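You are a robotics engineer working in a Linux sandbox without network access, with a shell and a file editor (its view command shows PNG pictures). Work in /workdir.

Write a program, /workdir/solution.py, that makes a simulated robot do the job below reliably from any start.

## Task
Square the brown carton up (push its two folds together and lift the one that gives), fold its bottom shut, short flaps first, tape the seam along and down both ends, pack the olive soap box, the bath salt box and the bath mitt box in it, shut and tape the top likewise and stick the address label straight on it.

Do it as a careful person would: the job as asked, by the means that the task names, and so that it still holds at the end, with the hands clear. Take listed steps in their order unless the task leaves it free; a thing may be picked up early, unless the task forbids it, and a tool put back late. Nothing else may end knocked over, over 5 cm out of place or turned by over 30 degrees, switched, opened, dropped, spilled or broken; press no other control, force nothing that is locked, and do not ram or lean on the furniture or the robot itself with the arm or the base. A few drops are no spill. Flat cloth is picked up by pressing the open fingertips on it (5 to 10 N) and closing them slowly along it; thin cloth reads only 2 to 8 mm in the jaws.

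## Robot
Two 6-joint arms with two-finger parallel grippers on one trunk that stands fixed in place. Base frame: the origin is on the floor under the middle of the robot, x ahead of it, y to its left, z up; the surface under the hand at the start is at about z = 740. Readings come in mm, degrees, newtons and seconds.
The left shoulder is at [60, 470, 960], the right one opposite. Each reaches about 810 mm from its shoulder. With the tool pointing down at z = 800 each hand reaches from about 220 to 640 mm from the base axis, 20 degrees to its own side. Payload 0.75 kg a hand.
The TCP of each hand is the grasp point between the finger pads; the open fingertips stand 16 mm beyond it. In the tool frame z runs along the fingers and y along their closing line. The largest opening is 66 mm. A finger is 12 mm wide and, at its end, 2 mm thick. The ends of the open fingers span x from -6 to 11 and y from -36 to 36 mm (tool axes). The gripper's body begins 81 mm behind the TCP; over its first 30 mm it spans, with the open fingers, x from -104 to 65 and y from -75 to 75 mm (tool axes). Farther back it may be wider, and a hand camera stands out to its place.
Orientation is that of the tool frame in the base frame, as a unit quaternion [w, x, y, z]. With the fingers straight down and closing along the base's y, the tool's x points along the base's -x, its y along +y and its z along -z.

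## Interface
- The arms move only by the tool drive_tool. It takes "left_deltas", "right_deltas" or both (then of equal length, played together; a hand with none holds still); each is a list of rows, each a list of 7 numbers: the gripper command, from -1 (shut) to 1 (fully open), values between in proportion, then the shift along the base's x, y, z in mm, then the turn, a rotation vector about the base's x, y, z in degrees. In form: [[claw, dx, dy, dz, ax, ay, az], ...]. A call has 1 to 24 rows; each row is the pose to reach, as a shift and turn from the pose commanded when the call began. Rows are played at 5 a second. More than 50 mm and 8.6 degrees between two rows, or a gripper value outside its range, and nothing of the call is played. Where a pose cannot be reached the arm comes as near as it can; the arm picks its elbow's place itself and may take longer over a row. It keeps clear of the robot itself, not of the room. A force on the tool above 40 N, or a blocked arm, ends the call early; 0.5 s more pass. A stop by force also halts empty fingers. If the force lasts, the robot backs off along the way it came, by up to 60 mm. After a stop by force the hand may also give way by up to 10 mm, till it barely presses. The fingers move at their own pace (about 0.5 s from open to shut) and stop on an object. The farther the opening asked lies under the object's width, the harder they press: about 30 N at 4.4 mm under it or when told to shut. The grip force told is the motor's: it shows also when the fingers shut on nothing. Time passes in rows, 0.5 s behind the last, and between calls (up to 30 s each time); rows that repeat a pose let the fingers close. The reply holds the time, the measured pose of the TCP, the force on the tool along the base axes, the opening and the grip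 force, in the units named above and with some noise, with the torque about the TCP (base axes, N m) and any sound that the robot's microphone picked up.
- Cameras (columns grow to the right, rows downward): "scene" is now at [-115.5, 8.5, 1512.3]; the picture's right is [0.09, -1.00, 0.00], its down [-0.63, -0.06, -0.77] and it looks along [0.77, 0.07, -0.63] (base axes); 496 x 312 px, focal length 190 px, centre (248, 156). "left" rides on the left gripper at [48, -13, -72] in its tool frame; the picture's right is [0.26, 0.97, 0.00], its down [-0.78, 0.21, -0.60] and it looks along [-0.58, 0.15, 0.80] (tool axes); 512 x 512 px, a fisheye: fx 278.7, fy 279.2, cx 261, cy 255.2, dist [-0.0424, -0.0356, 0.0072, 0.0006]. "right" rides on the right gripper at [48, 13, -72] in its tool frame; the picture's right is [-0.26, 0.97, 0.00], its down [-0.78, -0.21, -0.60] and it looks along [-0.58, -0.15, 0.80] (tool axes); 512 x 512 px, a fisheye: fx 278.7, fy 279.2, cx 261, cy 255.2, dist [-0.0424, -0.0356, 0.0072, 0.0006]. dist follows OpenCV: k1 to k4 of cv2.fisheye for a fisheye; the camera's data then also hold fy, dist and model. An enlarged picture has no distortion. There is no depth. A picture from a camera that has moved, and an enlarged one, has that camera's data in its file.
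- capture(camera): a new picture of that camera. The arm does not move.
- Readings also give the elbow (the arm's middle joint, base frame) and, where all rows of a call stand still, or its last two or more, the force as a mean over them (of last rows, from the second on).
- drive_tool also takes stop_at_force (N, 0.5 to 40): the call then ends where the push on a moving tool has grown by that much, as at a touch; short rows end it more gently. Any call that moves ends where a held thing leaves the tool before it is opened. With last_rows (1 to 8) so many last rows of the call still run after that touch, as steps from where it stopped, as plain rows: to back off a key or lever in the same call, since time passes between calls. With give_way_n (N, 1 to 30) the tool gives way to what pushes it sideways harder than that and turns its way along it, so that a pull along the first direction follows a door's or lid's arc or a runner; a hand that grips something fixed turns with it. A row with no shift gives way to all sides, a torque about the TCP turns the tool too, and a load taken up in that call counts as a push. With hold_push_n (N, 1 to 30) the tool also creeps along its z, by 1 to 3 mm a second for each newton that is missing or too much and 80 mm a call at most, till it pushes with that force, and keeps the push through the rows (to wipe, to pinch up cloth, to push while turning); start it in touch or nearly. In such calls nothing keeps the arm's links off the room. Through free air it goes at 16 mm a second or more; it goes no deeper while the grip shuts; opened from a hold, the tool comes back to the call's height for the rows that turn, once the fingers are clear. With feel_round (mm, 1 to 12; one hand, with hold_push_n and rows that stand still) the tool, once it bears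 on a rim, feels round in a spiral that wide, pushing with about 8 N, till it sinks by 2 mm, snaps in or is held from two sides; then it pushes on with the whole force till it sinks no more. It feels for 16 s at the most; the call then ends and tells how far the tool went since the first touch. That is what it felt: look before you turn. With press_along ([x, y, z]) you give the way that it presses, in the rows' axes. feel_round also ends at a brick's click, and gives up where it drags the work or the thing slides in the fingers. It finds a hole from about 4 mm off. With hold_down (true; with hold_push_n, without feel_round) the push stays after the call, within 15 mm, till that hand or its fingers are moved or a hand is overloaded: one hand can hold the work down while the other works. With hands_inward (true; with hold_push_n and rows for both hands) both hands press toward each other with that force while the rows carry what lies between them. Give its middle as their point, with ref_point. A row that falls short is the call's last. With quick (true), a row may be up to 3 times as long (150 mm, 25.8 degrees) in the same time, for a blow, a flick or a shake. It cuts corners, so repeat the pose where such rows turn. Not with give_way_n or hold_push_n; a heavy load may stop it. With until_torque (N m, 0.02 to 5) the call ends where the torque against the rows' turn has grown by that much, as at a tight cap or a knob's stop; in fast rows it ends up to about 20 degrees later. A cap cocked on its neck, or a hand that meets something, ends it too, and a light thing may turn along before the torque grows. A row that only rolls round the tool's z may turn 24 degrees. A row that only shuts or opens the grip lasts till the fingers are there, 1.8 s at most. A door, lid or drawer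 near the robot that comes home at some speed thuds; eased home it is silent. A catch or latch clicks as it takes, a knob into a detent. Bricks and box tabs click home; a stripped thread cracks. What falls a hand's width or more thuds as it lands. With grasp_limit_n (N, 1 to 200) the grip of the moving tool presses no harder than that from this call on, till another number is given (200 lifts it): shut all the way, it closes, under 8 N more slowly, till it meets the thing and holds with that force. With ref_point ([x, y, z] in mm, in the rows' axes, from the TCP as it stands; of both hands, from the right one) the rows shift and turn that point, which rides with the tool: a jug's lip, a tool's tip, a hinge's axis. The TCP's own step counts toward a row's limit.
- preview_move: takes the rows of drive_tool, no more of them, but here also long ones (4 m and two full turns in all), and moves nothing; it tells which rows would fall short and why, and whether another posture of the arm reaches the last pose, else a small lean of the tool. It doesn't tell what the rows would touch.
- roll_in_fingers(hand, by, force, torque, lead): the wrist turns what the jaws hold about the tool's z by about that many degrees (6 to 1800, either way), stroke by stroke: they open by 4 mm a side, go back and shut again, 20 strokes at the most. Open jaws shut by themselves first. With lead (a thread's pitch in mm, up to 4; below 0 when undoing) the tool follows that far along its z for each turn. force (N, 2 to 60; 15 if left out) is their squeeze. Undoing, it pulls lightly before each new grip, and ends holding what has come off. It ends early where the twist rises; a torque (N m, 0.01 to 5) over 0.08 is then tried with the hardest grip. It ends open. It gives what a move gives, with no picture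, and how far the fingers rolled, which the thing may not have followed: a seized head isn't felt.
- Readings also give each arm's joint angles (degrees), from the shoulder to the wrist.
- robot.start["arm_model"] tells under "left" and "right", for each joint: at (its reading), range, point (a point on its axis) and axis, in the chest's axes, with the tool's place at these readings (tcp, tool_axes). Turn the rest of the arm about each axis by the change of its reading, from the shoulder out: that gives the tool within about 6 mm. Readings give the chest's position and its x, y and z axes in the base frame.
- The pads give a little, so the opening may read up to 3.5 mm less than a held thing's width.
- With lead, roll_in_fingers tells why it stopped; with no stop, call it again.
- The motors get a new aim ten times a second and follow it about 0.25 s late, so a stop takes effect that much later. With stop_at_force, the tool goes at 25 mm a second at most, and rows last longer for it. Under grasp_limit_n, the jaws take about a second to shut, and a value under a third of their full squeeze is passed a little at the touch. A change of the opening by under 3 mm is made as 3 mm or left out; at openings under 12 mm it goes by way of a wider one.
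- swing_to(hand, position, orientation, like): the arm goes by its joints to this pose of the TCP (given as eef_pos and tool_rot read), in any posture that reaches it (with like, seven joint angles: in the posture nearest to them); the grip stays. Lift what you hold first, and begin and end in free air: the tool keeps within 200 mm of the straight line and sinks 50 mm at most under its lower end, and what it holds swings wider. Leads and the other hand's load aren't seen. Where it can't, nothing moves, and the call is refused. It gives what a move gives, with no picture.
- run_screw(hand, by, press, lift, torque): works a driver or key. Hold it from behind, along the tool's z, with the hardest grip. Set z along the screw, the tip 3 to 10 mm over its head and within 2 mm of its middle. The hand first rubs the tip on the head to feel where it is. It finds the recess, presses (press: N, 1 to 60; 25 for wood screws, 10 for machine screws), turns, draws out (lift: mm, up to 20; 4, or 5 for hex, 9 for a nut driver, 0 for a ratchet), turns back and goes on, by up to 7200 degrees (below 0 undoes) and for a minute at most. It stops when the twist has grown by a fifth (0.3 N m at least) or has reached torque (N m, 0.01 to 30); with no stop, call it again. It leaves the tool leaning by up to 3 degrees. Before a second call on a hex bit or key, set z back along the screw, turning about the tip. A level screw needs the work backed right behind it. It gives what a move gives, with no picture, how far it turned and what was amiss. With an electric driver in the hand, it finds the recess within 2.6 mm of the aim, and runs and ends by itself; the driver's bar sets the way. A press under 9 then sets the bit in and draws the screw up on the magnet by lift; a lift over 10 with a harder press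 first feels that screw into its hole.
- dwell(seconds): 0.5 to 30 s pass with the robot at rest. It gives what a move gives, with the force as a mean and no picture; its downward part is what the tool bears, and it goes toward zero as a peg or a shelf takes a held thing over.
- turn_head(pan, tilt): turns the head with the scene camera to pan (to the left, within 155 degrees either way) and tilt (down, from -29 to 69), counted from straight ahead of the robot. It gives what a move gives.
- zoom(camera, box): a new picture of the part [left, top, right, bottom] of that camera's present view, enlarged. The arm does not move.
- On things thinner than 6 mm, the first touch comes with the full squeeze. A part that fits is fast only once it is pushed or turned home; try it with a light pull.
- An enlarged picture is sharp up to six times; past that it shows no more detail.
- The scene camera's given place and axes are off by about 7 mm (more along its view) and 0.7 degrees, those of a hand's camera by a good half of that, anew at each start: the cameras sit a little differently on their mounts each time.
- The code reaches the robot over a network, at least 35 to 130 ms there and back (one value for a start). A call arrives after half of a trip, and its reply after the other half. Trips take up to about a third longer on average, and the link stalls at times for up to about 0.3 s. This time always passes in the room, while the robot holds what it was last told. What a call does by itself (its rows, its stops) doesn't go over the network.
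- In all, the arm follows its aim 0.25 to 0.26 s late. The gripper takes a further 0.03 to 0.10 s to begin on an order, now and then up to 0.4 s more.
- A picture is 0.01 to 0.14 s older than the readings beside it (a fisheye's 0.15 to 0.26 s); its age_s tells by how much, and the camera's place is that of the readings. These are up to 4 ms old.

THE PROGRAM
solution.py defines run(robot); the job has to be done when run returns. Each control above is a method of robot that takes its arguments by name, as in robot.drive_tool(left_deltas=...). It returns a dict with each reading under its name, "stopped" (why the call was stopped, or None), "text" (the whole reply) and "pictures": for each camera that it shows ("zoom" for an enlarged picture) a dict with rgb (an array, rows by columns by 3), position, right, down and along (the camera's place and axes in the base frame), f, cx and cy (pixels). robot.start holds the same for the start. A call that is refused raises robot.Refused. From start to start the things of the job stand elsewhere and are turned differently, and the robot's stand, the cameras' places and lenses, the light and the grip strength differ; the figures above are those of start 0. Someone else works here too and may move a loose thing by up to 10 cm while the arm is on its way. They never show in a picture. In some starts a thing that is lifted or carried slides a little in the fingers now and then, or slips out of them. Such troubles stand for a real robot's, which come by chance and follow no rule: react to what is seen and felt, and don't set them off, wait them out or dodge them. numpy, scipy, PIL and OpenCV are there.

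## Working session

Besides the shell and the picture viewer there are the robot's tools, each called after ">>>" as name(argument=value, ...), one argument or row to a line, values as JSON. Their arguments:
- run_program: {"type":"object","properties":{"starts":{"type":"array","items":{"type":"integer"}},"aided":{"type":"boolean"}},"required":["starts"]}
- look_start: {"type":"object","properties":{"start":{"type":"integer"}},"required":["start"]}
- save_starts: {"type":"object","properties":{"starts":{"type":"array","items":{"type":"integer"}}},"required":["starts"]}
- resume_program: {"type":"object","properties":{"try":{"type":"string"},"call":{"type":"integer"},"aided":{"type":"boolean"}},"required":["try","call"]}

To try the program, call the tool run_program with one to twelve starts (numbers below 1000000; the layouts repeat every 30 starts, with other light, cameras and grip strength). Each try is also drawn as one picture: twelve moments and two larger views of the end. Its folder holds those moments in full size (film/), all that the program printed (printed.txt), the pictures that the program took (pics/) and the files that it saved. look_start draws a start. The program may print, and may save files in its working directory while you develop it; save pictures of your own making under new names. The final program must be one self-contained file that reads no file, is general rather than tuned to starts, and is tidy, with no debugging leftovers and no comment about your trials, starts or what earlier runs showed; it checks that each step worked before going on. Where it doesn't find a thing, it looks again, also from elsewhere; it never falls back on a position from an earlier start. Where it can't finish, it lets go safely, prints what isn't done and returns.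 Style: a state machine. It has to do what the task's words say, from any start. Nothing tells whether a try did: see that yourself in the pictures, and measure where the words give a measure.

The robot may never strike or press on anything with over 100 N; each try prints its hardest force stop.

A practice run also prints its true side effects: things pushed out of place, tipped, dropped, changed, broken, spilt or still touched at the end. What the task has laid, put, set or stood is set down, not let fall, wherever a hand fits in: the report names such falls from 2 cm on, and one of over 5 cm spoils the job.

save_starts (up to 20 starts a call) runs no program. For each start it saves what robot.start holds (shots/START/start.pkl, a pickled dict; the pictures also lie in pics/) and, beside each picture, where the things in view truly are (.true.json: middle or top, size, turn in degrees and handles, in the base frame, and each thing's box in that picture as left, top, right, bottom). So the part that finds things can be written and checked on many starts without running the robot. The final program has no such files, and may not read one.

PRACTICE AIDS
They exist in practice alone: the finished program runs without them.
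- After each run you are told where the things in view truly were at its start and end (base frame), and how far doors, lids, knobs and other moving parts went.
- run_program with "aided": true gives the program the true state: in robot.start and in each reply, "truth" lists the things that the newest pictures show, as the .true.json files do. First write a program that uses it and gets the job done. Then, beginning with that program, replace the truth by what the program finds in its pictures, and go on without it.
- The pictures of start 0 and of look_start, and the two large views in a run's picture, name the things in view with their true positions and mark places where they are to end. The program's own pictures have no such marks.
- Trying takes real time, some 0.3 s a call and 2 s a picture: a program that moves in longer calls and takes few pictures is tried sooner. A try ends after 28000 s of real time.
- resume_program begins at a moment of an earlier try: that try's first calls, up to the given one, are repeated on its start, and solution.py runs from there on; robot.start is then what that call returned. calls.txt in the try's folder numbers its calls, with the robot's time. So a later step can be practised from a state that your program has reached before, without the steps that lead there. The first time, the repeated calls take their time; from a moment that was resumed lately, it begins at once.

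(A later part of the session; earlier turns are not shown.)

```bash
cd /workdir; sed -n 1,450p src/c_job.py
```

```text
# ---------------------------------------------------------------- the job

PARKED = {LEFT: vec(250, 650, 1100), RIGHT: vec(250, -650, 1100)}
# Fingertips, azimuth, tilt and roll of the right hand and the way that its wrist is bent; the left one mirrors them.
SHOWN_POSES = (((390, -260, 940), (70, 30, -10), 1), ((330, -120, 870), (110, 35, 100), 1), ((340, 30, 870), (130, 35, 100), 1),
               ((410, -20, 940), (80, 55, 100), 1), ((340, 20, 870), (130, 45, 180), 1), ((420, -210, 870), (120, 35, -170), 1),
               ((360, -240, 940), (80, 45, -100), 1), ((390, -170, 880), (50, 60, 10), 1), ((420, -250, 940), (60, 60, 180), -1),
               ((420, -150, 870), (120, 20, 160), -1))
TASKS = ("square the carton up", "fold the bottom shut", "tape the bottom", *(f"pack the {kind.name}" for kind in BOXES),
         "fold the top shut", "tape the top", "stick the label on")
END_NAMES = {BOTTOM: "bottom", TOP: "top"}
MOST_TRIES = {"slide_flat": 9, "place_carton": 6, "recover": 8, "review_squaring": 8, "review_flaps": 6, "give_up": 1}
SPRING_BACK, OVER_SQUARE, LEAST_SQUARE, LEAST_FOLD = 54.0, 138.0, 80.0, 35.0
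CREASE_TORQUE = 240.0
SEAM, TAPE_END, TAPE_PRESS, ROLLER_DRIFT = LENGTH + 2 * CARD, 55.0, 8.0, 4.0
SQUEEZE, SQUEEZE_OFFSET = 6.5, 29.0
GRIP_DEPTH, BOX_SQUEEZE = 13.0, 12.0
PICK_TILTS = [(3, 0), (12, 0), (20, 0), (10, 8), (20, 8), (30, 0), (30, 8), (10, 16), (20, 16), (30, 16), (40, 8), (20, 24), (35, 24)]
LABEL_PITCHES, LABEL_ASIDES = (33, 42, 25, 50, 58), (18, 10, 25, 5, 0, 32)
CARRY_TILTS = [(3, 0), (8, 5), (12, 10), (16, 15), (20, 20), (26, 25)]


def choose(arm, routes, beside=None, easy=EASY_BEND, flex_sign=1):
    """The first route that the arm follows with ease, or else the one that stretches it least."""
    best, most = None, LEAST_BEND
    for route in routes:
        bend = arm.least_bend(route, flex_sign, beside)
        if bend >= easy:
            return route
        if bend > most:
            best, most = route, bend
    if best is None:
        raise Trouble(f"the work is out of the {arm.side} arm's reach")
    return best


def is_parked(arm):
    return norm(arm.aim.pos - PARKED[arm.side]) < 30


def crease_force(bend, radius):
    return CREASE_TORQUE / radius * float(np.clip(bend / SPRING_BACK, 0, 1))


def between(start, end, share, height=0.0):
    """Turn and new middle of a carton on its way from start to end."""
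    return (turn_by(share * turn_between(start.axes, end.axes)),
            start.middle + share * (end.middle - start.middle) + height * EZ)


class Job:
    """The state machine: each state is a method that does one step, checks it and names the next."""

    def __init__(self, robot):
        self.rig = Rig(robot)
        self.left, self.right = self.rig.arms
        self.eye = Eye(self.rig)
        self.carton = self.lane = self.gun = self.held = None
        self.end = BOTTOM
        self.to_do = list(TASKS)
        self.roller_rise = 0.0
        self.tries = Counter()
        self.state = self.review = "calibrate"

    def step(self):
        state = self.state
        self.tries[state, len(self.to_do)] += 1
        try:
            if self.attempt > MOST_TRIES.get(state, 4):
                self.state = "give_up"
            else:
                self.state = getattr(self, state)()
        except (Trouble, self.rig.robot.Refused) as trouble:
            print(f"{state.replace('_', ' ')}: {trouble}")
            self.state = None if state == "give_up" else "recover"

    @property
    def attempt(self):
        return self.tries[self.state, len(self.to_do)]

    @property
    def boxes_left(self):
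        return [kind for kind in BOXES if f"pack the {kind.name}" in self.to_do]

    def tick(self, task):
        if task in self.to_do:
            self.to_do.remove(task)

    # ------------------------------------------------------------ when something goes wrong

    def let_go(self):
        """Put down what is held, and take both hands out of the way."""
        rig, (held, arms) = self.rig, self.held or (None, ())
        if held == "gun" and self.right.width > 10:
            rig.go(self.right, Aim(self.right.pos + 15 * EZ, load=NO_LOAD), Aim(self.right.pos + 90 * EZ), step=12)
            rig.go(self.right, self.gun_ready(), step=20)
            self.lay_gun_down()
        elif held == "load":
            rig.lower(arms, min(arm.tip[2] for arm in arms) - TABLE - 25, step=6)
            rig.move({arm: Aim(grip=jaws(arm.width + 20), load=NO_LOAD) for arm in arms}, pause=4, grasp_limit_n=200)
        self.held = None
        rig.relax(*rig.arms)
        for arm in rig.arms:
            if not is_parked(arm):
                for up in (970 - arm.tip[2], 60, 0):
                    with suppress(Trouble):
                        self.withdraw(arm, 60, max(up, 0))
                        break
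        self.park(*rig.arms)

    def recover(self):
        self.let_go()
        return self.review

    def give_up(self):
        print("Not done: " + ", ".join(self.to_do))
        self.let_go()

    def lying_guesses(self):
        lying = replace(self.carton, origin=(TABLE + CARD) * EZ, axes=turn(EZ, -90))
        return [replace(lying, shear=shear).moved(self.carton.middle, 0) for shear in (2, 38, 90)]

    def review_squaring(self):
        """Go on from how the carton lies or stands."""
        standing = replace(self.carton, shear=90).standing(self.carton.middle, WORK_HEADING, bottom_up=True)
        self.carton = self.eye.likeliest([*self.lying_guesses(), standing])
        if self.carton.shear < 10:
            return "slide_flat"
        self.carton = self.eye.carton(self.carton, BACK_BOTTOM)
        return "place_carton" if not self.carton.lying else "stand_up" if self.carton.shear > LEAST_SQUARE else "make_room"

    def review_flaps(self):
        """Go on from how far the flaps are folded."""
        near, far = (self.flap_toward(side * self.seam[2]) for side in (-1, 1))
        raised = -40.0 * (far == BACK_BOTTOM)
        guesses = [self.carton.with_flaps({**dict.fromkeys(self.short_flaps, short), near: near_angle, far: far_angle})
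                   for short, near_angle, far_angle in ((0, 0, raised), (65, 0, raised), (87, 50, raised), (87, 50, 50), (90, 90, 90))]
        self.carton = self.eye.likeliest(guesses + self.lying_guesses() * (self.end == BOTTOM), near, far)
        if self.carton.lying:
            self.review = "review_squaring"
            return self.review
        if self.carton.flaps[far] > LEAST_FOLD:
            return "take_gun"
        return "fold_near_flap" if self.carton.flaps[near] > LEAST_FOLD else "place_carton"

    def review_turn(self):
        """Go on from which end of the carton is up."""
        spot, direction = self.carton.middle, bearing(self.seam[1])
        self.carton = self.eye.likeliest([self.carton.standing(spot, direction, bottom_up) for bottom_up in (True, False)])
        self.end = TOP if self.carton.axes[2, 1] > 0 else BOTTOM
        return "place_carton" if self.end == TOP else "turn_over"

    # ------------------------------------------------------------ moves that several states use

    def park(self, *arms):
        for arm in arms:
            if not is_parked(arm):
                self.rig.swing(arm, Aim(PARKED[arm.side], tool(0, 0), load=NO_LOAD))

    def hover(self, arm, aim, height=110.0):
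        """Swing in above aim, as high as the arm reaches."""
        options = [replace(aim, pos=aim.pos + EZ * height * share) for share in (1, 0.8, 0.6, 0.4, 0.2)]
        self.rig.swing(arm, max(options, key=lambda above: min(arm.least_bend([above, aim]), EASY_BEND)))

    def arrive(self, arm, aim, height=110.0):
        self.hover(arm, aim, height)
        self.rig.go(arm, aim)

    def withdraw(self, arm, back, up):
        """Draw the hand back along its fingers and up, less far up where the arm would be stretched."""
        rig = self.rig
        away = arm.aim.pos - back * arm.aim.rot[:, 2]
        homeward = unit((arm.shoulder - away) * (1, 1, 0))
        rig.go(arm, *choose(arm, ([Aim(arm.aim.pos - 25 * arm.aim.rot[:, 2] + 8 * EZ, load=NO_LOAD), Aim(away + up * EZ + inward * homeward)]
                                  for inward in (0, 15, 30, 45)), flex_sign=1 if arm.planned[4] > 0 else -1), step=14)

    def touch_down(self, arm, point, rot, table=False):
        """Lower the shut fingertips onto a level face at point; returns the height that they read there."""
        self.rig.go(arm, tip_at(point + 9 * EZ, rot), tip_at(point + 5 * EZ, rot))
        if not self.rig.lower([arm], 21):
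            raise Trouble("the fingers found no surface")
        if table and abs(arm.tip[2] - TABLE) < 7:
            self.eye.note_touch(arm, TABLE + 0.5)
        return arm.tip[2]

    def stand_back(self, expected, *flaps):
        """Take the hands out of the view, and see how the carton has come to stand."""
        self.carton = expected
        self.park(*self.rig.arms)
        self.carton = self.eye.carton(expected, *flaps)

    def confirm_carton(self):
        """Look once more with the hands poised: someone may have moved the carton meanwhile."""
        seen = self.eye.carton(self.carton)
        if not seen.is_near(self.carton, 12, 6):
            self.carton = seen
            raise Trouble("the carton is not where it was")

    # ------------------------------------------------------------ squaring up

    def calibrate(self):
        """Each hand shows its open fingers to the head camera in several postures."""
        self.park(self.left, self.right)
        self.eye.face(0)
        for arm in self.rig.arms:
            for point, (azimuth, tilt, roll), flex_sign in SHOWN_POSES:
                self.rig.swing(arm, tip_at(vec(*point) * (1, arm.sign, 1), tool(arm.sign * azimuth, tilt, arm.sign * roll)), flex_sign)
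                self.eye.sight_hand(arm)
            self.park(arm)
        if min(self.eye.calibrate()) < 10:
            raise Trouble("the fingers are not plain to see")
        return "survey"

    def survey(self):
        self.review = "survey"
        self.carton = self.eye.flat_carton()
        self.lane = self.eye.lane()
        self.review = "review_squaring"
        return "slide_flat"

    def slide_flat(self):
        """Draw the flat carton to where both hands can work on it."""
        rig, carton, goal = self.rig, self.carton, self.lane.flat_place(self.carton)
        if goal is None or self.attempt % 4 == 0:
            return "raise_flap"
        routes = {}
        for arm, along in ((self.left, -35), (self.right, 175)):
            spot = carton.point(along, 0, 8)
            path = [middle + spin @ (spot - carton.middle)
                    for spin, middle in (between(carton, goal, share) for share in np.linspace(0, 1, 6))]
            toward = bearing(path[3] - arm.shoulder)
            routes[arm] = choose(arm, ([tip_at(p, tool(toward, tilt, 90), grip=SHUT) for p in path]
                                        for tilt in (12, 22, 32, 40, 46)))
        for arm, route in routes.items():
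            self.arrive(arm, replace(route[0], pos=route[0].pos + 20 * EZ))
            self.confirm_carton()
            drop = self.touch_down(arm, route[0].pos + TIP * route[0].rot[:, 2], route[0].rot) - TABLE - 11.5
            pull = 3 * unit(route[-1].pos - route[0].pos)
            routes[arm] = [replace(aim, pos=aim.pos + drop * EZ, load=wrench(min(i, 1) * pull - 7 * EZ))
                           for i, aim in enumerate(route)]
        rig.move(routes, step=8, pause=2)
        rig.relax(*rig.arms)
        rig.move({arm: Aim(arm.pos + 70 * EZ) for arm in rig.arms})
        self.stand_back(goal)
        return "slide_flat"

    def raise_flap(self):
        """Hold the carton down and bend its upper bottom flap up, to bare the lower one."""
        rig, left, right, carton = self.rig, self.left, self.right, self.carton
        u, v, _ = carton.axes.T
        if self.eye.is_raised(carton, BACK_BOTTOM):
            self.carton = carton.with_flaps({BACK_BOTTOM: -41.0})
            return "open_carton"
        hold, = choose(right, ([tip_at(spot, tool(bearing(spot - right.shoulder) + 25, tilt), grip=SHUT)]
                                        for spot in (carton.point(along, 5, 20) for along in (80, 110, 140))
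                                        for tilt in (35, 42, 48, 54)))
        self.arrive(right, hold)
        self.confirm_carton()
        self.touch_down(right, hold.pos + TIP * hold.rot[:, 2] - 11.5 * EZ, hold.rot)
        rig.press(right, -20 * EZ)

        hinge = carton.point(60, -HEIGHT / 2, 0)
        beside = hinge - (FLAP + 14) * v - CARD * EZ
        rot = choose(left, ([tip_at(point, tool(bearing(v) + aside, tilt, roll)) for point in (beside, beside + 90 * EZ, hinge + FLAP * EZ)]
                            for roll in (90, -90) for aside in (0, -15, -30, -42, -54) for tilt in (44, 38, 32)))[0].rot
        self.arrive(left, tip_at(beside + 18 * EZ, rot, grip=SHUT))
        hinge[2] = self.touch_down(left, beside + 1.4 * EZ, rot, table=True) - 1.4
        rig.go(left, tip_at(hinge - (FLAP + 12) * v + 8 * EZ, rot), step=4)
        rig.settle(left, tolerance=1.5)
        rig.go(left, tip_at(hinge - (FLAP - 6) * v + 8 * EZ, rot), tip_at(hinge - (FLAP - 6) * v + 8 * EZ, rot, 3 * v),
               tip_at(hinge - (FLAP - 6) * v + 3.6 * EZ, rot, 3 * v), step=3)
        hinge += v * ((left.tip - hinge) @ v + FLAP - 1)

        def arc(angle, radius, inward, onward):
            out, on = sin(angle) * EZ - cos(angle) * v, sin(angle) * v + cos(angle) * EZ
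            return tip_at(hinge + 5.6 * EZ + radius * out, rot, onward * on - inward * out)

        rig.go(left, *(arc(a, FLAP - 5, 4, min(4, a / 4)) for a in (6, 15, 25, 35, 45, 60, 75, 90)), step=4)
        rig.go(left, *(arc(a, FLAP - 9, 0, 0) for a in (75, 60, 45, 30)), step=7)
        rig.go(left, arc(25, FLAP + 16, 0, 0))
        rig.relax(right)
        rig.move({right: Aim(right.aim.pos + 90 * EZ), left: Aim(left.aim.pos + 60 * EZ)})
        self.stand_back(carton.with_flaps({BACK_BOTTOM: -41.0}))
        return "raise_flap"

    def shear(self, goal, hold=0):
        """Pin the front flap, push the right fold toward the left one and lift it, till the walls stand at goal."""
        rig, left, right, carton = self.rig, self.left, self.right, self.carton
        u, v, _ = carton.axes.T
        flat = carton.shear < 10
        spot = carton.point(62 if flat else 5, -HEIGHT / 2 - FLAP + 10, 1.4)
        _, before, _ = choose(left, ([tip_at(spot - 24 * v + 90 * EZ, rot), tip_at(spot - 24 * v + 22 * EZ, rot, grip=SHUT), tip_at(spot, rot, -18 * EZ)]
                                     for roll in (90, -90) for aside in (0, -12, -25, -38, -50, -60) for tilt in (46, 42, 38)
                                     for rot in [tool(bearing(v) + aside, tilt, roll)]))
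        self.arrive(left, before)
        self.confirm_carton()
        spot[2] = self.touch_down(left, spot, before.rot)
        rig.press(left, -18 * EZ)

        hinge = carton.point(LENGTH / 2, -34 if flat else -20, 0)

        def arc(angle, radius, inward=0.0, onward=0.0):
            out, on = cos(angle) * u + sin(angle) * EZ, cos(angle) * EZ - sin(angle) * u
            toward = np.interp(angle, (10, 90), (bearing(-u), bearing(hinge - right.shoulder) + 15))
            rot = tool(toward, np.interp(angle, (2, 12, 60, 140), (7, 12, 35, 55)), 90)
            return tip_at(hinge + radius * out, rot, onward * on - inward * out, SHUT)

        def lift(angle):
            radius, inward, onward = (np.interp(angle, (30, 70), ends) for ends in ((WIDTH, WIDTH - 12), (6, 0), (2, 3)))
            return arc(angle - np.interp(angle, (0, 60), (0, 2)), radius, inward, onward)

        if flat:
            start = arc(0, WIDTH + 13)
            self.arrive(right, replace(start, pos=start.pos + 10 * EZ))
            hinge[2] = self.touch_down(right, hinge + (WIDTH + 13) * u - CARD * EZ, start.rot, table=True) + CARD
            rig.go(right, arc(0.4, WIDTH + 12), step=4)
            rig.settle(right)
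            rig.go(right, arc(0.4, WIDTH), arc(0.4, WIDTH, 6), step=4)
            hinge += u * np.clip((right.tip - hinge) @ u - WIDTH - 2, -10, 10)
        else:
            self.arrive(right, arc(carton.shear - 8, WIDTH + 24 if carton.shear < 60 else WIDTH - 12))
            rig.go(right, lift(carton.shear - 6), step=8)
        rig.go(right, *(lift(a) for a in np.linspace(carton.shear, goal, 12)[1:]), step=7, pause=2)
        if hold:
            rig.wait(hold)
        note(self, "pushed")
        rest = goal - SPRING_BACK
        rig.go(right, *(arc(a, WIDTH - 10) for a in np.linspace(goal, rest - 14, 6)[1:]), arc(rest - 14, WIDTH + 25), step=14)
        rig.relax(left)
        rig.go(left, tip_at(spot + 5 * EZ, before.rot, grip=jaws(12)), pause=2)
        upright = turn(np.cross(EZ, v), 7) @ before.rot
        rig.go(left, tip_at(spot + 5 * EZ - 16 * v, upright), tip_at(spot + 22 * EZ - 24 * v, upright), step=8)
        rig.move({right: Aim(right.aim.pos + 70 * EZ), left: Aim(left.aim.pos + 210 * EZ - 10 * v)})
        if flat:
            self.eye.calibrate()
        self.stand_back(replace(carton, shear=rest), BACK_BOTTOM)

    def open_carton(self):
        self.shear(98)
        if self.carton.shear < 20:
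            raise Trouble("the carton has stayed flat")
        return "make_room"

    def carry_by_flap(self, flap, goal, lift):
        """Take the carton by a long flap and set it down as goal."""
        rig, left, carton = self.rig, self.left, self.carton
        hinge, along, out, normal = carton.flap_frame(flap)
        u = unit(along) * np.sign(along @ (hinge - left.shoulder))
        hinge = hinge + u * ((carton.middle - hinge) @ u)

        def route(splay, aside):
            rot = tool_along(-out * cos(splay) + u * sin(splay), normal)
            point = hinge + 45 * out - aside * u

            def carried(share, height):
                spin, middle = between(carton, goal, share, height)
                return Aim(middle + spin @ (point - carton.middle), spin @ rot, SHUT)

            return [Aim(point - 55 * rot[:, 2], rot, jaws(46), NO_LOAD), Aim(point),
                    *(carried(share, lift) for share in np.linspace(0, 1, 7)), carried(1, min(lift, 8)), carried(1, -2)]

        before, grasp, *carried = choose(left, (route(splay, aside) for aside in (0, 25, 50)
                                                         for splay in (15, 8, 25, 0, 35)))
        self.arrive(left, before, 70)
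        self.confirm_carton()
        rig.go(left, grasp, step=14)
        rig.grip(left, SHUT)
        if not 0.8 < left.width < 8:
            raise Trouble("the flap is not between the fingers")
        self.held = "load", [left]
        rig.go(left, *carried[:-2], step=18, swivel=5)
        note(self, "carried")
        rig.go(left, *carried[-2:], step=6)
        rig.grip(left, jaws(30))
        self.held = None
        rig.shift(left, -55 * left.aim.rot[:, 2], step=14)

    def make_room(self):
        goal = replace(self.carton, origin=self.lane.squaring_place(), axes=turn(EZ, -90))
        if self.carton.is_near(goal, 15 * self.attempt, 5 * self.attempt):
            return "square"
        self.carry_by_flap(BACK_BOTTOM, goal, 25)
        self.rig.shift(self.left, 40 * EZ)
        self.stand_back(goal)
        return "make_room"

    def square(self):
        self.shear(OVER_SQUARE, hold=28)
        return "stand_up" if self.carton.shear > LEAST_SQUARE else "make_room"

    def stand_up(self):
        self.tick("square the carton up")
        goal = self.carton.standing(*self.lane.taping_place(), bottom_up=True)
        self.carry_by_flap(BACK_BOTTOM, goal, 45)
        self.stand_back(goal, BACK_BOTTOM)
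        return "place_carton"

    def place_carton(self):
        """Slide the standing carton by its far flap to where the next step is within reach."""
        packing = self.end == TOP and self.boxes_left
        self.review = "review_turn" if packing else "review_flaps"
        spot, direction = self.lane.packing_place() if self.end == TOP else self.lane.taping_place()
        _, run, across = self.seam
        goal = self.carton.moved(spot, wrap(direction - bearing(run), 180))
        if self.carton.is_near(goal, 10 + 4 * self.attempt, 4 + 2 * self.attempt):
            return "pack" if packing else "fold_short_flaps"
        self.carry_by_flap(self.flap_toward(across), goal, 2)
        self.stand_back(goal)
        return "place_carton"

    # ------------------------------------------------------------ shutting

    def on_flap(self, flap, angle, radius, rot, push=1.0, shift=0.0):
        """Aim with the shut fingertips on a flap's outside, when it is folded by angle."""
        bent = self.carton.with_flaps({flap: angle})
        hinge, _, out, normal = bent.flap_frame(flap)
        force = push * crease_force(angle - self.carton.flaps[flap], radius)
        corner = 5 * abs(rot[:, 0] @ normal) + 2 * abs(rot[:, 1] @ normal)
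        return tip_at(hinge + radius * out + (CARD + corner) * normal + shift, rot, -force * normal, SHUT)

    @property
    def seam(self):
        """Middle of the shut flaps' outside, the way that the tape runs, and the way across it to the far flap."""
        u = self.carton.axes[:, 0]
        run = u * np.sign(u @ heading(WORK_HEADING))
        return self.carton.middle + (HEIGHT + CARD) / 2 * EZ, run, np.cross(run, EZ)

    @property
    def long_flaps(self):
        return (FRONT, self.end), (BACK, self.end)

    @property
    def short_flaps(self):
        return (LEFT_WALL, self.end), (RIGHT_WALL, self.end)

    def flap_toward(self, direction):
        return max(((wall, self.end) for wall in range(4)), key=lambda flap: self.carton.wall_frame(flap[0])[2] @ direction)

    def short_fold(self, flap, goal, radii, leans, sideways, roll):
        inward = -self.carton.wall_frame(flap[0])[2]
        return [self.on_flap(flap, angle, np.interp(angle, (40, 100), radii),
                             rolled(tool_leaning(inward, np.interp(angle, (-10, 35, 90), leans), sideways), roll))
                for angle in np.linspace(self.carton.flaps[flap] - 16, goal, 12)]

    def fold_short_flaps(self):
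        """Both at once, so that the pushes cancel; then the open left hand takes both over."""
        rig, left, right = self.rig, self.left, self.right
        top, run, across = self.seam
```

```bash
cd /workdir; sed -n 451,890p src/c_job.py
```

```text
        def holding(lean):
            rot = rolled(tool_leaning(-run, lean, -4), 180)
            low = top + 36 * across - 4 * run - 19 * EZ
            return [tip_at(low + 22 * run + 70 * EZ, rot, grip=OPEN), tip_at(low + 22 * run + 4 * EZ, rot), tip_at(low, rot)]

        hold = choose(left, (holding(lean) for lean in (10, 13, 16, 19, 22, 26)))
        rights = choose(right, (self.short_fold(self.flap_toward(-run), 116, (54, 33), leans, sideways, 90)
                                for sideways in (0, -8, -16, -24, -32) for leans in ((42, 42, 42), (30, 40, 42), (22, 32, 42))), easy=50)
        aside, = choose(right, (self.short_fold(self.flap_toward(-run), 116, (54, 33), (lean,) * 3, sideways, 90)[-1:]
                                for sideways in (-16, -24, -32, -40, -46) for lean in (45, 51)), beside=(left, hold))
        lefts = choose(left, (self.short_fold(self.flap_toward(run), 116, (54, 46), (32, 32, 22), sideways, roll)
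                              for roll in (180, 195, 210) for sideways in (0, -8, -16)))
        print("  short", [round(90 - math.degrees(math.acos(rights[i].rot[:, 2] @ run))) for i in (0, 4)], round(90 - math.degrees(math.acos(rights[0].rot[:, 2] @ across))), round(right.least_bend(rights)), round(90 - math.degrees(math.acos(aside.rot[:, 2] @ across))))
        self.hover(left, lefts[0], 70)
        self.hover(right, rights[0], 70)
        self.confirm_carton()
        rig.move({left: lefts[0], right: rights[0]})
        rig.move({left: lefts[1:], right: rights[1:]}, step=7)
        self.carton = self.eye.carton(self.carton.with_flaps(dict.fromkeys(self.short_flaps, 110.0)))
        rig.go(right, replace(aside, load=wrench(-8 * EZ)), swivel=4)
        rig.relax(left)
        note(self, "folded")
        rig.go(left, Aim(left.aim.pos + 55 * EZ + 10 * run), hold[0], step=14)
        rig.settle(left, tolerance=2)
        rig.go(left, *hold[1:], step=8)
        note(self, "over")
        rig.relax(right)
        self.withdraw(right, 70, 70)
        note(self, "held")
        self.carton = self.eye.carton(self.carton.with_flaps(dict.fromkeys(self.short_flaps, 100.0)))
        return "fold_near_flap"

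    def fold_near_flap(self):
        """The right fingertips press on the flap's edge, which keeps the carton on its feet, and lead it round."""
        rig, left, right = self.rig, self.left, self.right
        top, run, across = self.seam
        flap = self.flap_toward(-across)
        rest = self.carton.flaps[flap]
        outward = (4, 8, 0, 6)[self.attempt - 1]

        def pose(angle, sideways, aside, clear=0.0):
            hinge, _, out, normal = self.carton.with_flaps({flap: angle}).flap_frame(flap)
            rot = rolled(tool_leaning(across, np.interp(angle, (0, 45, 80), (15, 25, 42)), sideways), -90)
            radius, squeeze = np.interp(angle, (45, 80), (FLAP + 1, 46)), np.interp(angle, (45, 70), (5, 0))
            point = hinge + (radius + clear) * out + np.interp(angle, (0, 45, 60), (outward, 4, 7)) * normal - aside * run
            force = -squeeze * out - crease_force(angle - rest, radius) * normal
            return tip_at(point, rot, force * (clear == 0), SHUT)

        fold = choose(right, ([pose(rest, sideways, aside, 16), pose(rest, sideways, aside, 0.1),
                               *(pose(angle, sideways, aside) for angle in np.linspace(rest, 89, 10))]
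                              for aside in (55, 65, 75, 85) for sideways in (20, 28, 12, 36)), beside=(left, [left.aim]))
        self.arrive(right, fold[0], 60)
        rig.settle(right)
        rig.go(right, *fold[1:3], step=5, pause=1)
        print("  edge", right.lag)
        if right.lag[2] < 5.5:
            rig.go(right, *fold[3:], step=5, pause=1)
            rig.press(right, -15 * EZ)
        print("  near", right.tip[2] - top[2])
        if abs(right.tip[2] - top[2] - 3) > 10:
            rig.go(right, replace(fold[0], pos=np.append(right.pos[:2], fold[0].pos[2] + 10)), Aim(fold[0].pos + 40 * EZ), step=12)
            self.carton = self.eye.carton(self.carton)
            return "fold_near_flap"
        self.carton = self.carton.with_flaps({flap: 88.0, **dict.fromkeys(self.short_flaps, 90.0)})
        if not is_parked(left):
            self.withdraw(left, 80, 50)
            self.park(left)
        self.carton = self.eye.carton(self.carton, self.flap_toward(across))
        return "fold_far_flap"

    def fold_far_flap(self):
        """The right hand holds the carton by the shut flap while the left one pushes the last flap over."""
        rig, left, right = self.rig, self.left, self.right
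        _, run, across = self.seam
        flap = self.flap_toward(across)
        rest = self.carton.flaps[flap]

        def pose(angle, sideways, shift):
            rot = rolled(tool_leaning(-across, np.interp(angle, (-50, 30), (78, 45)), sideways), -90)
            return self.on_flap(flap, angle, np.interp(angle, (0, 60), (60, 52)), rot, shift=shift * run)

        fold = choose(left, ([pose(angle, sideways, shift) for angle in (rest - 18, *np.linspace(rest, 89, 12))]
                                      for shift in (-15, 10, 35) for sideways in (15, 25, 35)), beside=(right, [right.aim]))
        self.arrive(left, replace(fold[0], pos=fold[0].pos - 45 * fold[0].rot[:, 2]), 90)
        rig.go(left, fold[0])
        braced = [Aim(load=right.aim.load - wrench(0.5 * (aim.load[:3] @ across) * across)) for aim in fold]
        rig.move({left: fold[1:], right: braced[1:]}, step=6, pause=2)
        for force in (11, 15, 19):
            rig.go(left, tip_at(fold[-1].pos + TIP * fold[-1].rot[:, 2], fold[-1].rot, -force * EZ), pause=2)
            if left.lag[2] > -5:
                break
        note(self, "shut")
        rig.wait(8)
        rig.relax(left, right)
        rig.move({arm: Aim(arm.aim.pos + 25 * EZ - 70 * arm.aim.rot[:, 2]) for arm in rig.arms}, step=14)
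        self.stand_back(self.carton.with_flaps(dict.fromkeys(self.long_flaps, 50.0)), *self.long_flaps)
        if min(self.carton.flaps[flap] for flap in self.long_flaps) < LEAST_FOLD:
            raise Trouble("a long flap is not folded")
        self.tick(f"fold the {END_NAMES[self.end]} shut")
        return "take_gun"

    # ------------------------------------------------------------ taping

    def take_gun(self):
        rig, right = self.rig, self.right
        self.gun = gun = self.eye.gun()
        self.roller_rise = 0.0
        grasp = tip_at(gun.origin + gun.axes @ GUN_GRASP, gun.axes @ tool(0, GUN_TILT, 180), grip=jaws(50))
        self.arrive(right, replace(grasp, pos=grasp.pos - 55 * grasp.rot[:, 2]), 70)
        rig.settle(right, tolerance=1.5)
        seen = self.eye.gun()
        if norm(seen.origin - gun.origin) > 12:
            raise Trouble("the tape gun is not where it was")
        rig.go(right, grasp, step=10)
        rig.grip(right, SHUT)
        if not 16 < right.width < 26:
            raise Trouble("the tape gun's handle is not between the fingers")
        print("  grip", rig.robot.last)
        self.held = "gun", [right]
        gun.hand_pos, gun.hand_rot = gun.axes.T @ (right.pos - gun.origin), gun.axes.T @ right.rot
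        rig.go(right, *(gun.tipped(angle) for angle in np.linspace(5, 65, 7)), step=14, swivel=5)
        rig.go(right, gun.tipped(65, 25), self.gun_lifted(), step=20)
        rig.go(right, self.gun_ready())
        note_gun(self)
        return "hold_flaps"

    def gun_lifted(self):
        aim = self.gun.tipped(65, 110)
        homeward = unit((self.right.shoulder - aim.pos) * (1, 1, 0))
        return choose(self.right, ([replace(aim, pos=aim.pos + inward * homeward)] for inward in (0, 15, 30, 45)), easy=64)[0]

    def hold_flaps(self):
        """The left hand presses both long flaps flat, with a finger on each."""
        rig, left = self.rig, self.left
        top, run, across = self.seam
        spot = top + 45 * run + 2 * across
        above, flat = choose(left, ([tip_at(spot + 75 * EZ, rot, grip=OPEN), tip_at(spot + 2 * EZ, rot, -12 * EZ)]
                                             for lean in (30, 24, 36) for roll in (0, 180)
                                             for rot in [rolled(tool_leaning(-run, lean, closing=across), roll)]))
        self.arrive(left, above, 50)
        rig.settle(left, tolerance=2)
        self.confirm_carton()
        rig.go(left, flat, step=9, pause=2)
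        self.carton = self.eye.carton(self.carton.with_flaps(dict.fromkeys(self.long_flaps, 90.0)))
        return "tape_first_end"

    def roller_at(self, along, height, lean, onward=0.0, down=0.0):
        """Aim with the roller's axle along the seam from its first end and above it, pushing onward and down."""
        top, run, across = self.seam
        return self.gun.hanging(top + (along - SEAM / 2) * run + (height + self.roller_rise) * EZ - ROLLER_DRIFT * across, run, lean, onward * run - down * EZ)

    def gun_ready(self):
        return self.roller_at(-60, 25, 5)

    def tape_first_end(self):
        """Press the tape on the end wall, roll it up the wall and lead it over the edge."""
        rig, right, at = self.rig, self.right, self.roller_at
        wall = -ROLLER_RADIUS
        rig.go(right, at(wall - 30, -TAPE_END, 3), step=12)
        rig.settle(right, tolerance=2)
        rig.go(right, at(wall, -TAPE_END, 3), at(wall, -TAPE_END, 3, 6), step=5, pause=2)
        rig.go(right, at(wall, -5, 3, 6), step=3)
        rig.go(right, at(wall, 4, 3, 2), at(wall + 4, ROLLER_RADIUS + 4, 0), at(9, ROLLER_RADIUS + 4, -3, 1),
               at(11, ROLLER_RADIUS, -3, 1, TAPE_PRESS), step=4.5, pause=2)
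        self.roller_rise = float(np.clip(-right.lag[2], -8, 8))
        print("  rise", self.roller_rise)
        rig.go(right, at(11, ROLLER_RADIUS, -3, 1, TAPE_PRESS), at(85, ROLLER_RADIUS, -8, 1, TAPE_PRESS), step=4.5)
        note_gun(self)
        return "tape_seam"

    def tape_seam(self):
        """The left hand makes way and holds the carton from the side, while the roller runs on to the far edge."""
        rig, left, right, at = self.rig, self.left, self.right, self.roller_at
        top, run, across = self.seam
        rig.relax(left)
        rig.shift(left, 20 * EZ - 50 * left.aim.rot[:, 2], step=10)
        spot = top + 52 * across - 5 * run
        above, flat = choose(left, ([tip_at(spot + 25 * EZ, rot, grip=OPEN), tip_at(spot + 3 * EZ, rot, -14 * EZ)]
                                             for lean in (60, 55, 50) for sideways in (0, 10, 20)
                                             for rot in [rolled(tool_leaning(-across, lean, sideways), 90)]))
        rig.go(left, Aim(left.aim.pos + 60 * across + 20 * run), replace(above, pos=above.pos + 40 * across), above)
        rig.go(left, flat, step=6, pause=1)
        rig.go(right, at(SEAM - 30, ROLLER_RADIUS, -8, 1, TAPE_PRESS), at(SEAM - 9, ROLLER_RADIUS, -8, 1, TAPE_PRESS - 1), step=4, pause=1)
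        note_gun(self)
        return "tape_last_end"

    def tape_last_end(self):
        """Lead the tape over the edge and roll it down the end wall."""
        rig, right, at = self.rig, self.right, self.roller_at
        wall = SEAM + ROLLER_RADIUS
        route = choose(right, ([at(wall + 20, 8, 30), at(wall + 24, -5, lean), at(wall + 24, -24, lean),
                                at(wall + 6, -24, lean), at(wall + 6, -24, lean, -7), at(wall + 6, -52, lean, -7)]
                               for lean in (67, 64, 61, 58)), easy=58)
        rig.go(right, at(wall + 5, ROLLER_RADIUS, -5), *route[:3], step=10, swivel=4)
        rig.go(right, *route[3:5], step=4, pause=2)
        rig.go(right, route[5], step=2.5, pause=1)
        note_gun(self)
        return "cut_tape"

    def cut_tape(self):
        rig, right, at = self.rig, self.right, self.roller_at
        wall = SEAM + ROLLER_RADIUS
        rig.go(right, at(wall + 28, -TAPE_END - 5, 54), at(wall + 45, -TAPE_END, 30), at(wall + 50, 60, 0), step=10)
        rig.go(right, at(SEAM - 60, 60, -20), self.gun_ready(), step=20)
        return "return_gun"

    def lay_gun_down(self):
        rig, right, gun = self.rig, self.right, self.gun
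        rig.go(right, self.gun_lifted(), step=20)
        rig.go(right, gun.tipped(65, 25), gun.tipped(65), step=10)
        rig.go(right, *(gun.tipped(angle) for angle in np.linspace(60, 0, 7)), step=12, swivel=5)
        rig.relax(right)
        rig.grip(right, jaws(50))
        self.held = None
        rig.shift(right, -60 * right.aim.rot[:, 2], step=14)
        rig.shift(right, 60 * EZ)

    def return_gun(self):
        self.rig.relax(self.left)
        self.rig.shift(self.left, 40 * EZ - 50 * self.left.aim.rot[:, 2], step=14)
        self.lay_gun_down()
        self.stand_back(self.carton, *self.long_flaps)
        if min(self.carton.flaps[flap] for flap in self.long_flaps) < 75:
            raise Trouble("the tape does not hold the flaps")
        self.tick(f"tape the {END_NAMES[self.end]}")
        self.review = "review_turn" if self.end == BOTTOM else "take_label"
        return "turn_over" if self.end == BOTTOM else "take_label"

    # ------------------------------------------------------------ packing

    def turn_over(self):
        """Both hands squeeze the long walls near the open end, lift the carton and roll it over between them."""
        rig, carton = self.rig, self.carton
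        _, run, across = self.seam
        start, high = carton.middle - SQUEEZE_OFFSET * EZ, TABLE + 170

        def route(inward, spot, swing, roll):
            def pose(share, height, clear=0.0, force=SQUEEZE, dip=8):
                toward = turn(EZ, share * swing) @ inward
                rot = rolled(tool_along(cos(dip) * toward - sin(dip) * EZ, np.cross(EZ, toward)), (share - 0.5) * roll * (inward @ across))
                centre = np.append((start + share * (spot - start))[:2], height)
                return tip_at(centre - toward * (WIDTH / 2 + CARD + clear), rot, force * toward, SHUT)

            up, down, low, steep = start[2], TABLE + HEIGHT / 2 + SQUEEZE_OFFSET + 8, 13, 26
            return [pose(0, up + 90, 28, 0, steep), pose(0, up, 18, 0, steep), pose(0, up, 0, 0, low), pose(0, up, dip=low),
                    pose(0, up + 20, dip=low), *(pose(share, high) for share in np.linspace(0, 1, 16)),
                    pose(1, down + 14, dip=low), pose(1, down, dip=low), pose(1, down, 0, 0, low),
                    pose(1, down + 5, 20, 0, steep), pose(1, down + 110, 28, 0, steep)]

        def plans():
            for least_room in (18, 10, 2):
                for (spot, direction), roll in itertools.product(self.lane.turning_places(), (180, -180)):
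                    swing = wrap(direction - bearing(run), 180)
                    routes = {self.left: route(-across, spot, swing, roll), self.right: route(across, spot, swing, roll)}
                    if min(self.lane.room(aims[-4:-1]) for aims in routes.values()) > least_room:
                        signs = {arm: next((sign for sign in (1, -1) if arm.least_bend(aims, sign) > LEAST_BEND), 0)
                                 for arm, aims in routes.items()}
                        if all(signs.values()):
                            yield spot, swing, routes, signs
            raise Trouble("the carton cannot be turned over where it stands")

        spot, swing, routes, signs = next(plans())
        print("  turn to", spot, swing + bearing(run), [round(self.lane.room(aims[1:4])) for aims in routes.values()], [round(self.lane.room(aims[-4:-1])) for aims in routes.values()])
        for arm, aims in routes.items():
            rig.swing(arm, aims[0], signs[arm])
        self.confirm_carton()

        def part(first, last, **options):
            rig.move({arm: aims[first:last] for arm, aims in routes.items()}, **options)

        part(1, 2, step=16)
        rig.settle(*rig.arms, tolerance=2)
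        part(2, 4, step=5, pause=1)
        self.held = "load", rig.arms
        part(4, 6, step=10, swivel=3)
        note(self, "lifted")
        part(6, 13, step=14)
        note(self, "half")
        part(13, -4, step=14)
        note(self, "over")
        part(-4, -2, step=4, pause=1)
        self.held = None
        part(-2, None, step=14)
        self.end = TOP
        self.stand_back(carton.standing(spot, bearing(run) + swing, bottom_up=False))
        return "place_carton"

    def pack(self):
        """Take the next box by its top, so that the hand need not go down between the flaps, and set it in."""
        rig, left = self.rig, self.left
        box = self.eye.box(self.boxes_left[0])
        top, run, across = self.seam
        length, thickness, height = box.kind.size
        outward = unit((box.top - left.shoulder) * (1, 1, 0))
        along = heading(box.yaw) * np.sign(heading(box.yaw) @ outward)
        spot = box.top - GRIP_DEPTH * EZ + (length - 55) / 3 * along

        def pitched(direction, pitch, bank, away):
            return turn(direction, bank * np.sign(np.cross(EZ, direction) @ away)) @ tool(bearing(direction), pitch)

        above, grasp = choose(left, ([tip_at(spot + 45 * EZ, rot, grip=OPEN), tip_at(spot, rot)]
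                                     for pitch, bank in PICK_TILTS for rot in [pitched(along, pitch, bank, outward)]))
        self.arrive(left, above, 60)
        if norm(self.eye.box(box.kind).top - box.top) > 9:
            raise Trouble(f"the {box.kind.name} is not where it was")
        rig.go(left, grasp, step=10)
        rig.settle(left, tolerance=2)
        rig.grip(left, SHUT, grasp_limit_n=BOX_SQUEEZE)
        if not thickness - 5 < left.width < thickness + 4:
            raise Trouble(f"the {box.kind.name} is not between the fingers")

        def over_slot(z, aside, pitch, bank):
            point = self.carton.middle - box.kind.slot * run - aside * across
            return tip_at(np.append(point[:2], z), pitched(-across, pitch, bank, -run), 1.5 * EZ)

        rim, floor = top[2] + FLAP + 3, TABLE + 2 * CARD + height - GRIP_DEPTH
        high, = choose(left, ([over_slot(rim + height + 2, 16 - pitch / 2, pitch, bank)] for pitch, bank in CARRY_TILTS))
        low, = choose(left, ([over_slot(rim - 68, 20, pitch, bank)] for pitch, bank in box.kind.tilts), easy=50)
        beside = replace(high, pos=high.pos + 150 * across)
        self.held = "load", [left]
        rig.go(left, tip_at(spot + 20 * EZ, grasp.rot, 1.5 * EZ), step=8)
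        lifted = tip_at(spot + 85 * EZ - 25 * outward, grasp.rot, 1.5 * EZ)
        midway = (lifted.pos + beside.pos) / 2 + 25 * EZ
        rig.go(left, lifted, Aim(midway, tool(bearing(midway - left.shoulder), 20)), beside, high, step=22)
        rig.go(left, low, step=10, swivel=3)
        rig.settle(left, tolerance=2)
        while left.aim.pos[2] + TIP > floor - 5 and left.lag[2] > -6:
            rig.shift(left, -7 * EZ, step=3.5)
        note_box(self, box)
        print("  set down", left.tip[2] - floor, left.width)
        rig.relax(left)
        rig.grip(left, jaws(thickness + 12), grasp_limit_n=200)
        self.held = None
        rig.go(left, *(replace(aim, load=NO_LOAD) for aim in (low, high, beside)), step=16, swivel=4)
        note_box(self, box)
        self.tick(f"pack the {box.kind.name}")
        self.stand_back(self.carton)
        return "place_carton"

    # ------------------------------------------------------------ labelling

    def label_place(self):
        """Where the label belongs: on the near flap, along the seam."""
        top, run, across = self.seam
        return Label(top - (WIDTH / 4 + 1) * across + np.clip(top[0] - 380, -28, 28) * run, -run)

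    def take_label(self):
        """Pinch the end that stands out from the feeder and draw the label off."""
        rig, right = self.rig, self.right
        label, place = self.eye.label(), self.label_place()

        def taking(grasp):
            pinch, back = label.pinched(grasp), -label.along
            return [Aim(pinch.pos + 28 * back + 6 * EZ, pinch.rot, jaws(22), NO_LOAD), Aim(pinch.pos),
                    Aim(pinch.pos + 30 * back + 10 * EZ), Aim(pinch.pos + 72 * back + 45 * EZ), Aim(pinch.pos + 62 * back + 110 * EZ)]

        def laying(grasp):
            laid = place.pinched(grasp)
            return [replace(laid, pos=laid.pos + 90 * EZ), laid, Aim(laid.pos - 25 * place.along + 8 * EZ)]

        def easiest(route, aside, roll):
            options = [((pitch, aside, roll), sign) for pitch in LABEL_PITCHES for sign in (1, -1)]
            return max(((min(right.least_bend(route(grasp), sign), EASY_BEND), grasp, sign) for grasp, sign in options), key=lambda o: o[0])

        (bend, grasp, sign), (bend_laid, self.label_grasp, self.label_sign) = max(
            ((easiest(taking, aside, roll), easiest(laying, aside, roll)) for aside in LABEL_ASIDES for roll in (90, -90)),
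            key=lambda plan: min(plan[0][0], plan[1][0]))
        if min(bend, bend_laid) < LEAST_BEND:
            raise Trouble("the label is out of reach")
        before, pinch, *off, high = taking(grasp)
        print(grasp, sign, self.label_grasp, self.label_sign)
        rig.swing(right, replace(before, pos=before.pos + 70 * EZ), sign)
        rig.go(right, before)
        rig.settle(right, tolerance=1.5)
        rig.go(right, pinch, step=8)
        rig.settle(right, tolerance=1.5)
        note_label(self)
        rig.grip(right, SHUT)
        note_label(self)
        rig.go(right, *off, step=6)
        note_label(self)
        rig.go(right, high, step=16)
        note_label(self)
        return "lay_label"

    def lay_label(self):
        rig, left, right = self.rig, self.left, self.right
        top, run, across = self.seam
        place = self.label_place()
        laid = place.pinched(self.label_grasp)
        rig.swing(right, replace(laid, pos=laid.pos + 90 * EZ), self.label_sign)
        rig.settle(right, tolerance=1.5)
        note_label(self)
        rig.go(right, Aim(laid.pos + 45 * EZ + 8 * place.along), step=8)
        note_label(self)
        rig.go(right, Aim(laid.pos + 25 * EZ + 3 * place.along), Aim(laid.pos + 6 * EZ), step=4)
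        note_label(self)
        return "press_label"

    def press_label(self):
        """The left hand pins the far end while the right one lets go."""
        rig, left, right = self.rig, self.left, self.right
        top, run, across = self.seam
        place = self.label_place()
        spot = place.middle + 22 * place.along + 8 * across
        above, on = choose(left, ([tip_at(spot + 40 * EZ, rot, grip=jaws(24)), tip_at(spot + 2 * EZ, rot, -6 * EZ)]
                                  for lean in (45, 35, 52, 58, 64) for sideways in (0, -7, -13, 7, -19)
                                  for rot in [tool_leaning(-across, lean, sideways, closing=run)]), beside=(right, [right.aim]))
        self.arrive(left, above, 50)
        rig.go(left, on, step=6, pause=1)
        note_label(self)
        rig.grip(right, jaws(10))
        rig.shift(right, -25 * place.along + 3 * EZ, step=3)
        note_label(self)
        rig.shift(right, 70 * EZ)
        rig.go(left, replace(above, load=NO_LOAD))
        self.park(left)
        return "smooth_label"

    def smooth_label(self):
        rig, right = self.rig, self.right
        place = self.label_place()
        spots = [place.middle + along * place.along for along in (-36, -12, 12, 36)]
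        closing = np.cross(EZ, place.along)
        dabs = choose(right, ([tip_at(spot + height * EZ, rot, -force * EZ, jaws(30)) for spot in spots for height, force in ((14, 0), (1, 7), (14, 0))]
                              for tilt, roll in ((0, 0), (0, 180), (6, 0)) for rot in [rolled(tool_leaning(closing, tilt), roll)]))
        self.arrive(right, dabs[0], 60)
        rig.go(right, *dabs, step=7)
        self.withdraw(right, 50, 30)
        self.park(right)
        note_label(self)
        self.tick("stick the label on")


def run(robot):
    job = Job(robot)
    while job.state:
        job.step()
```

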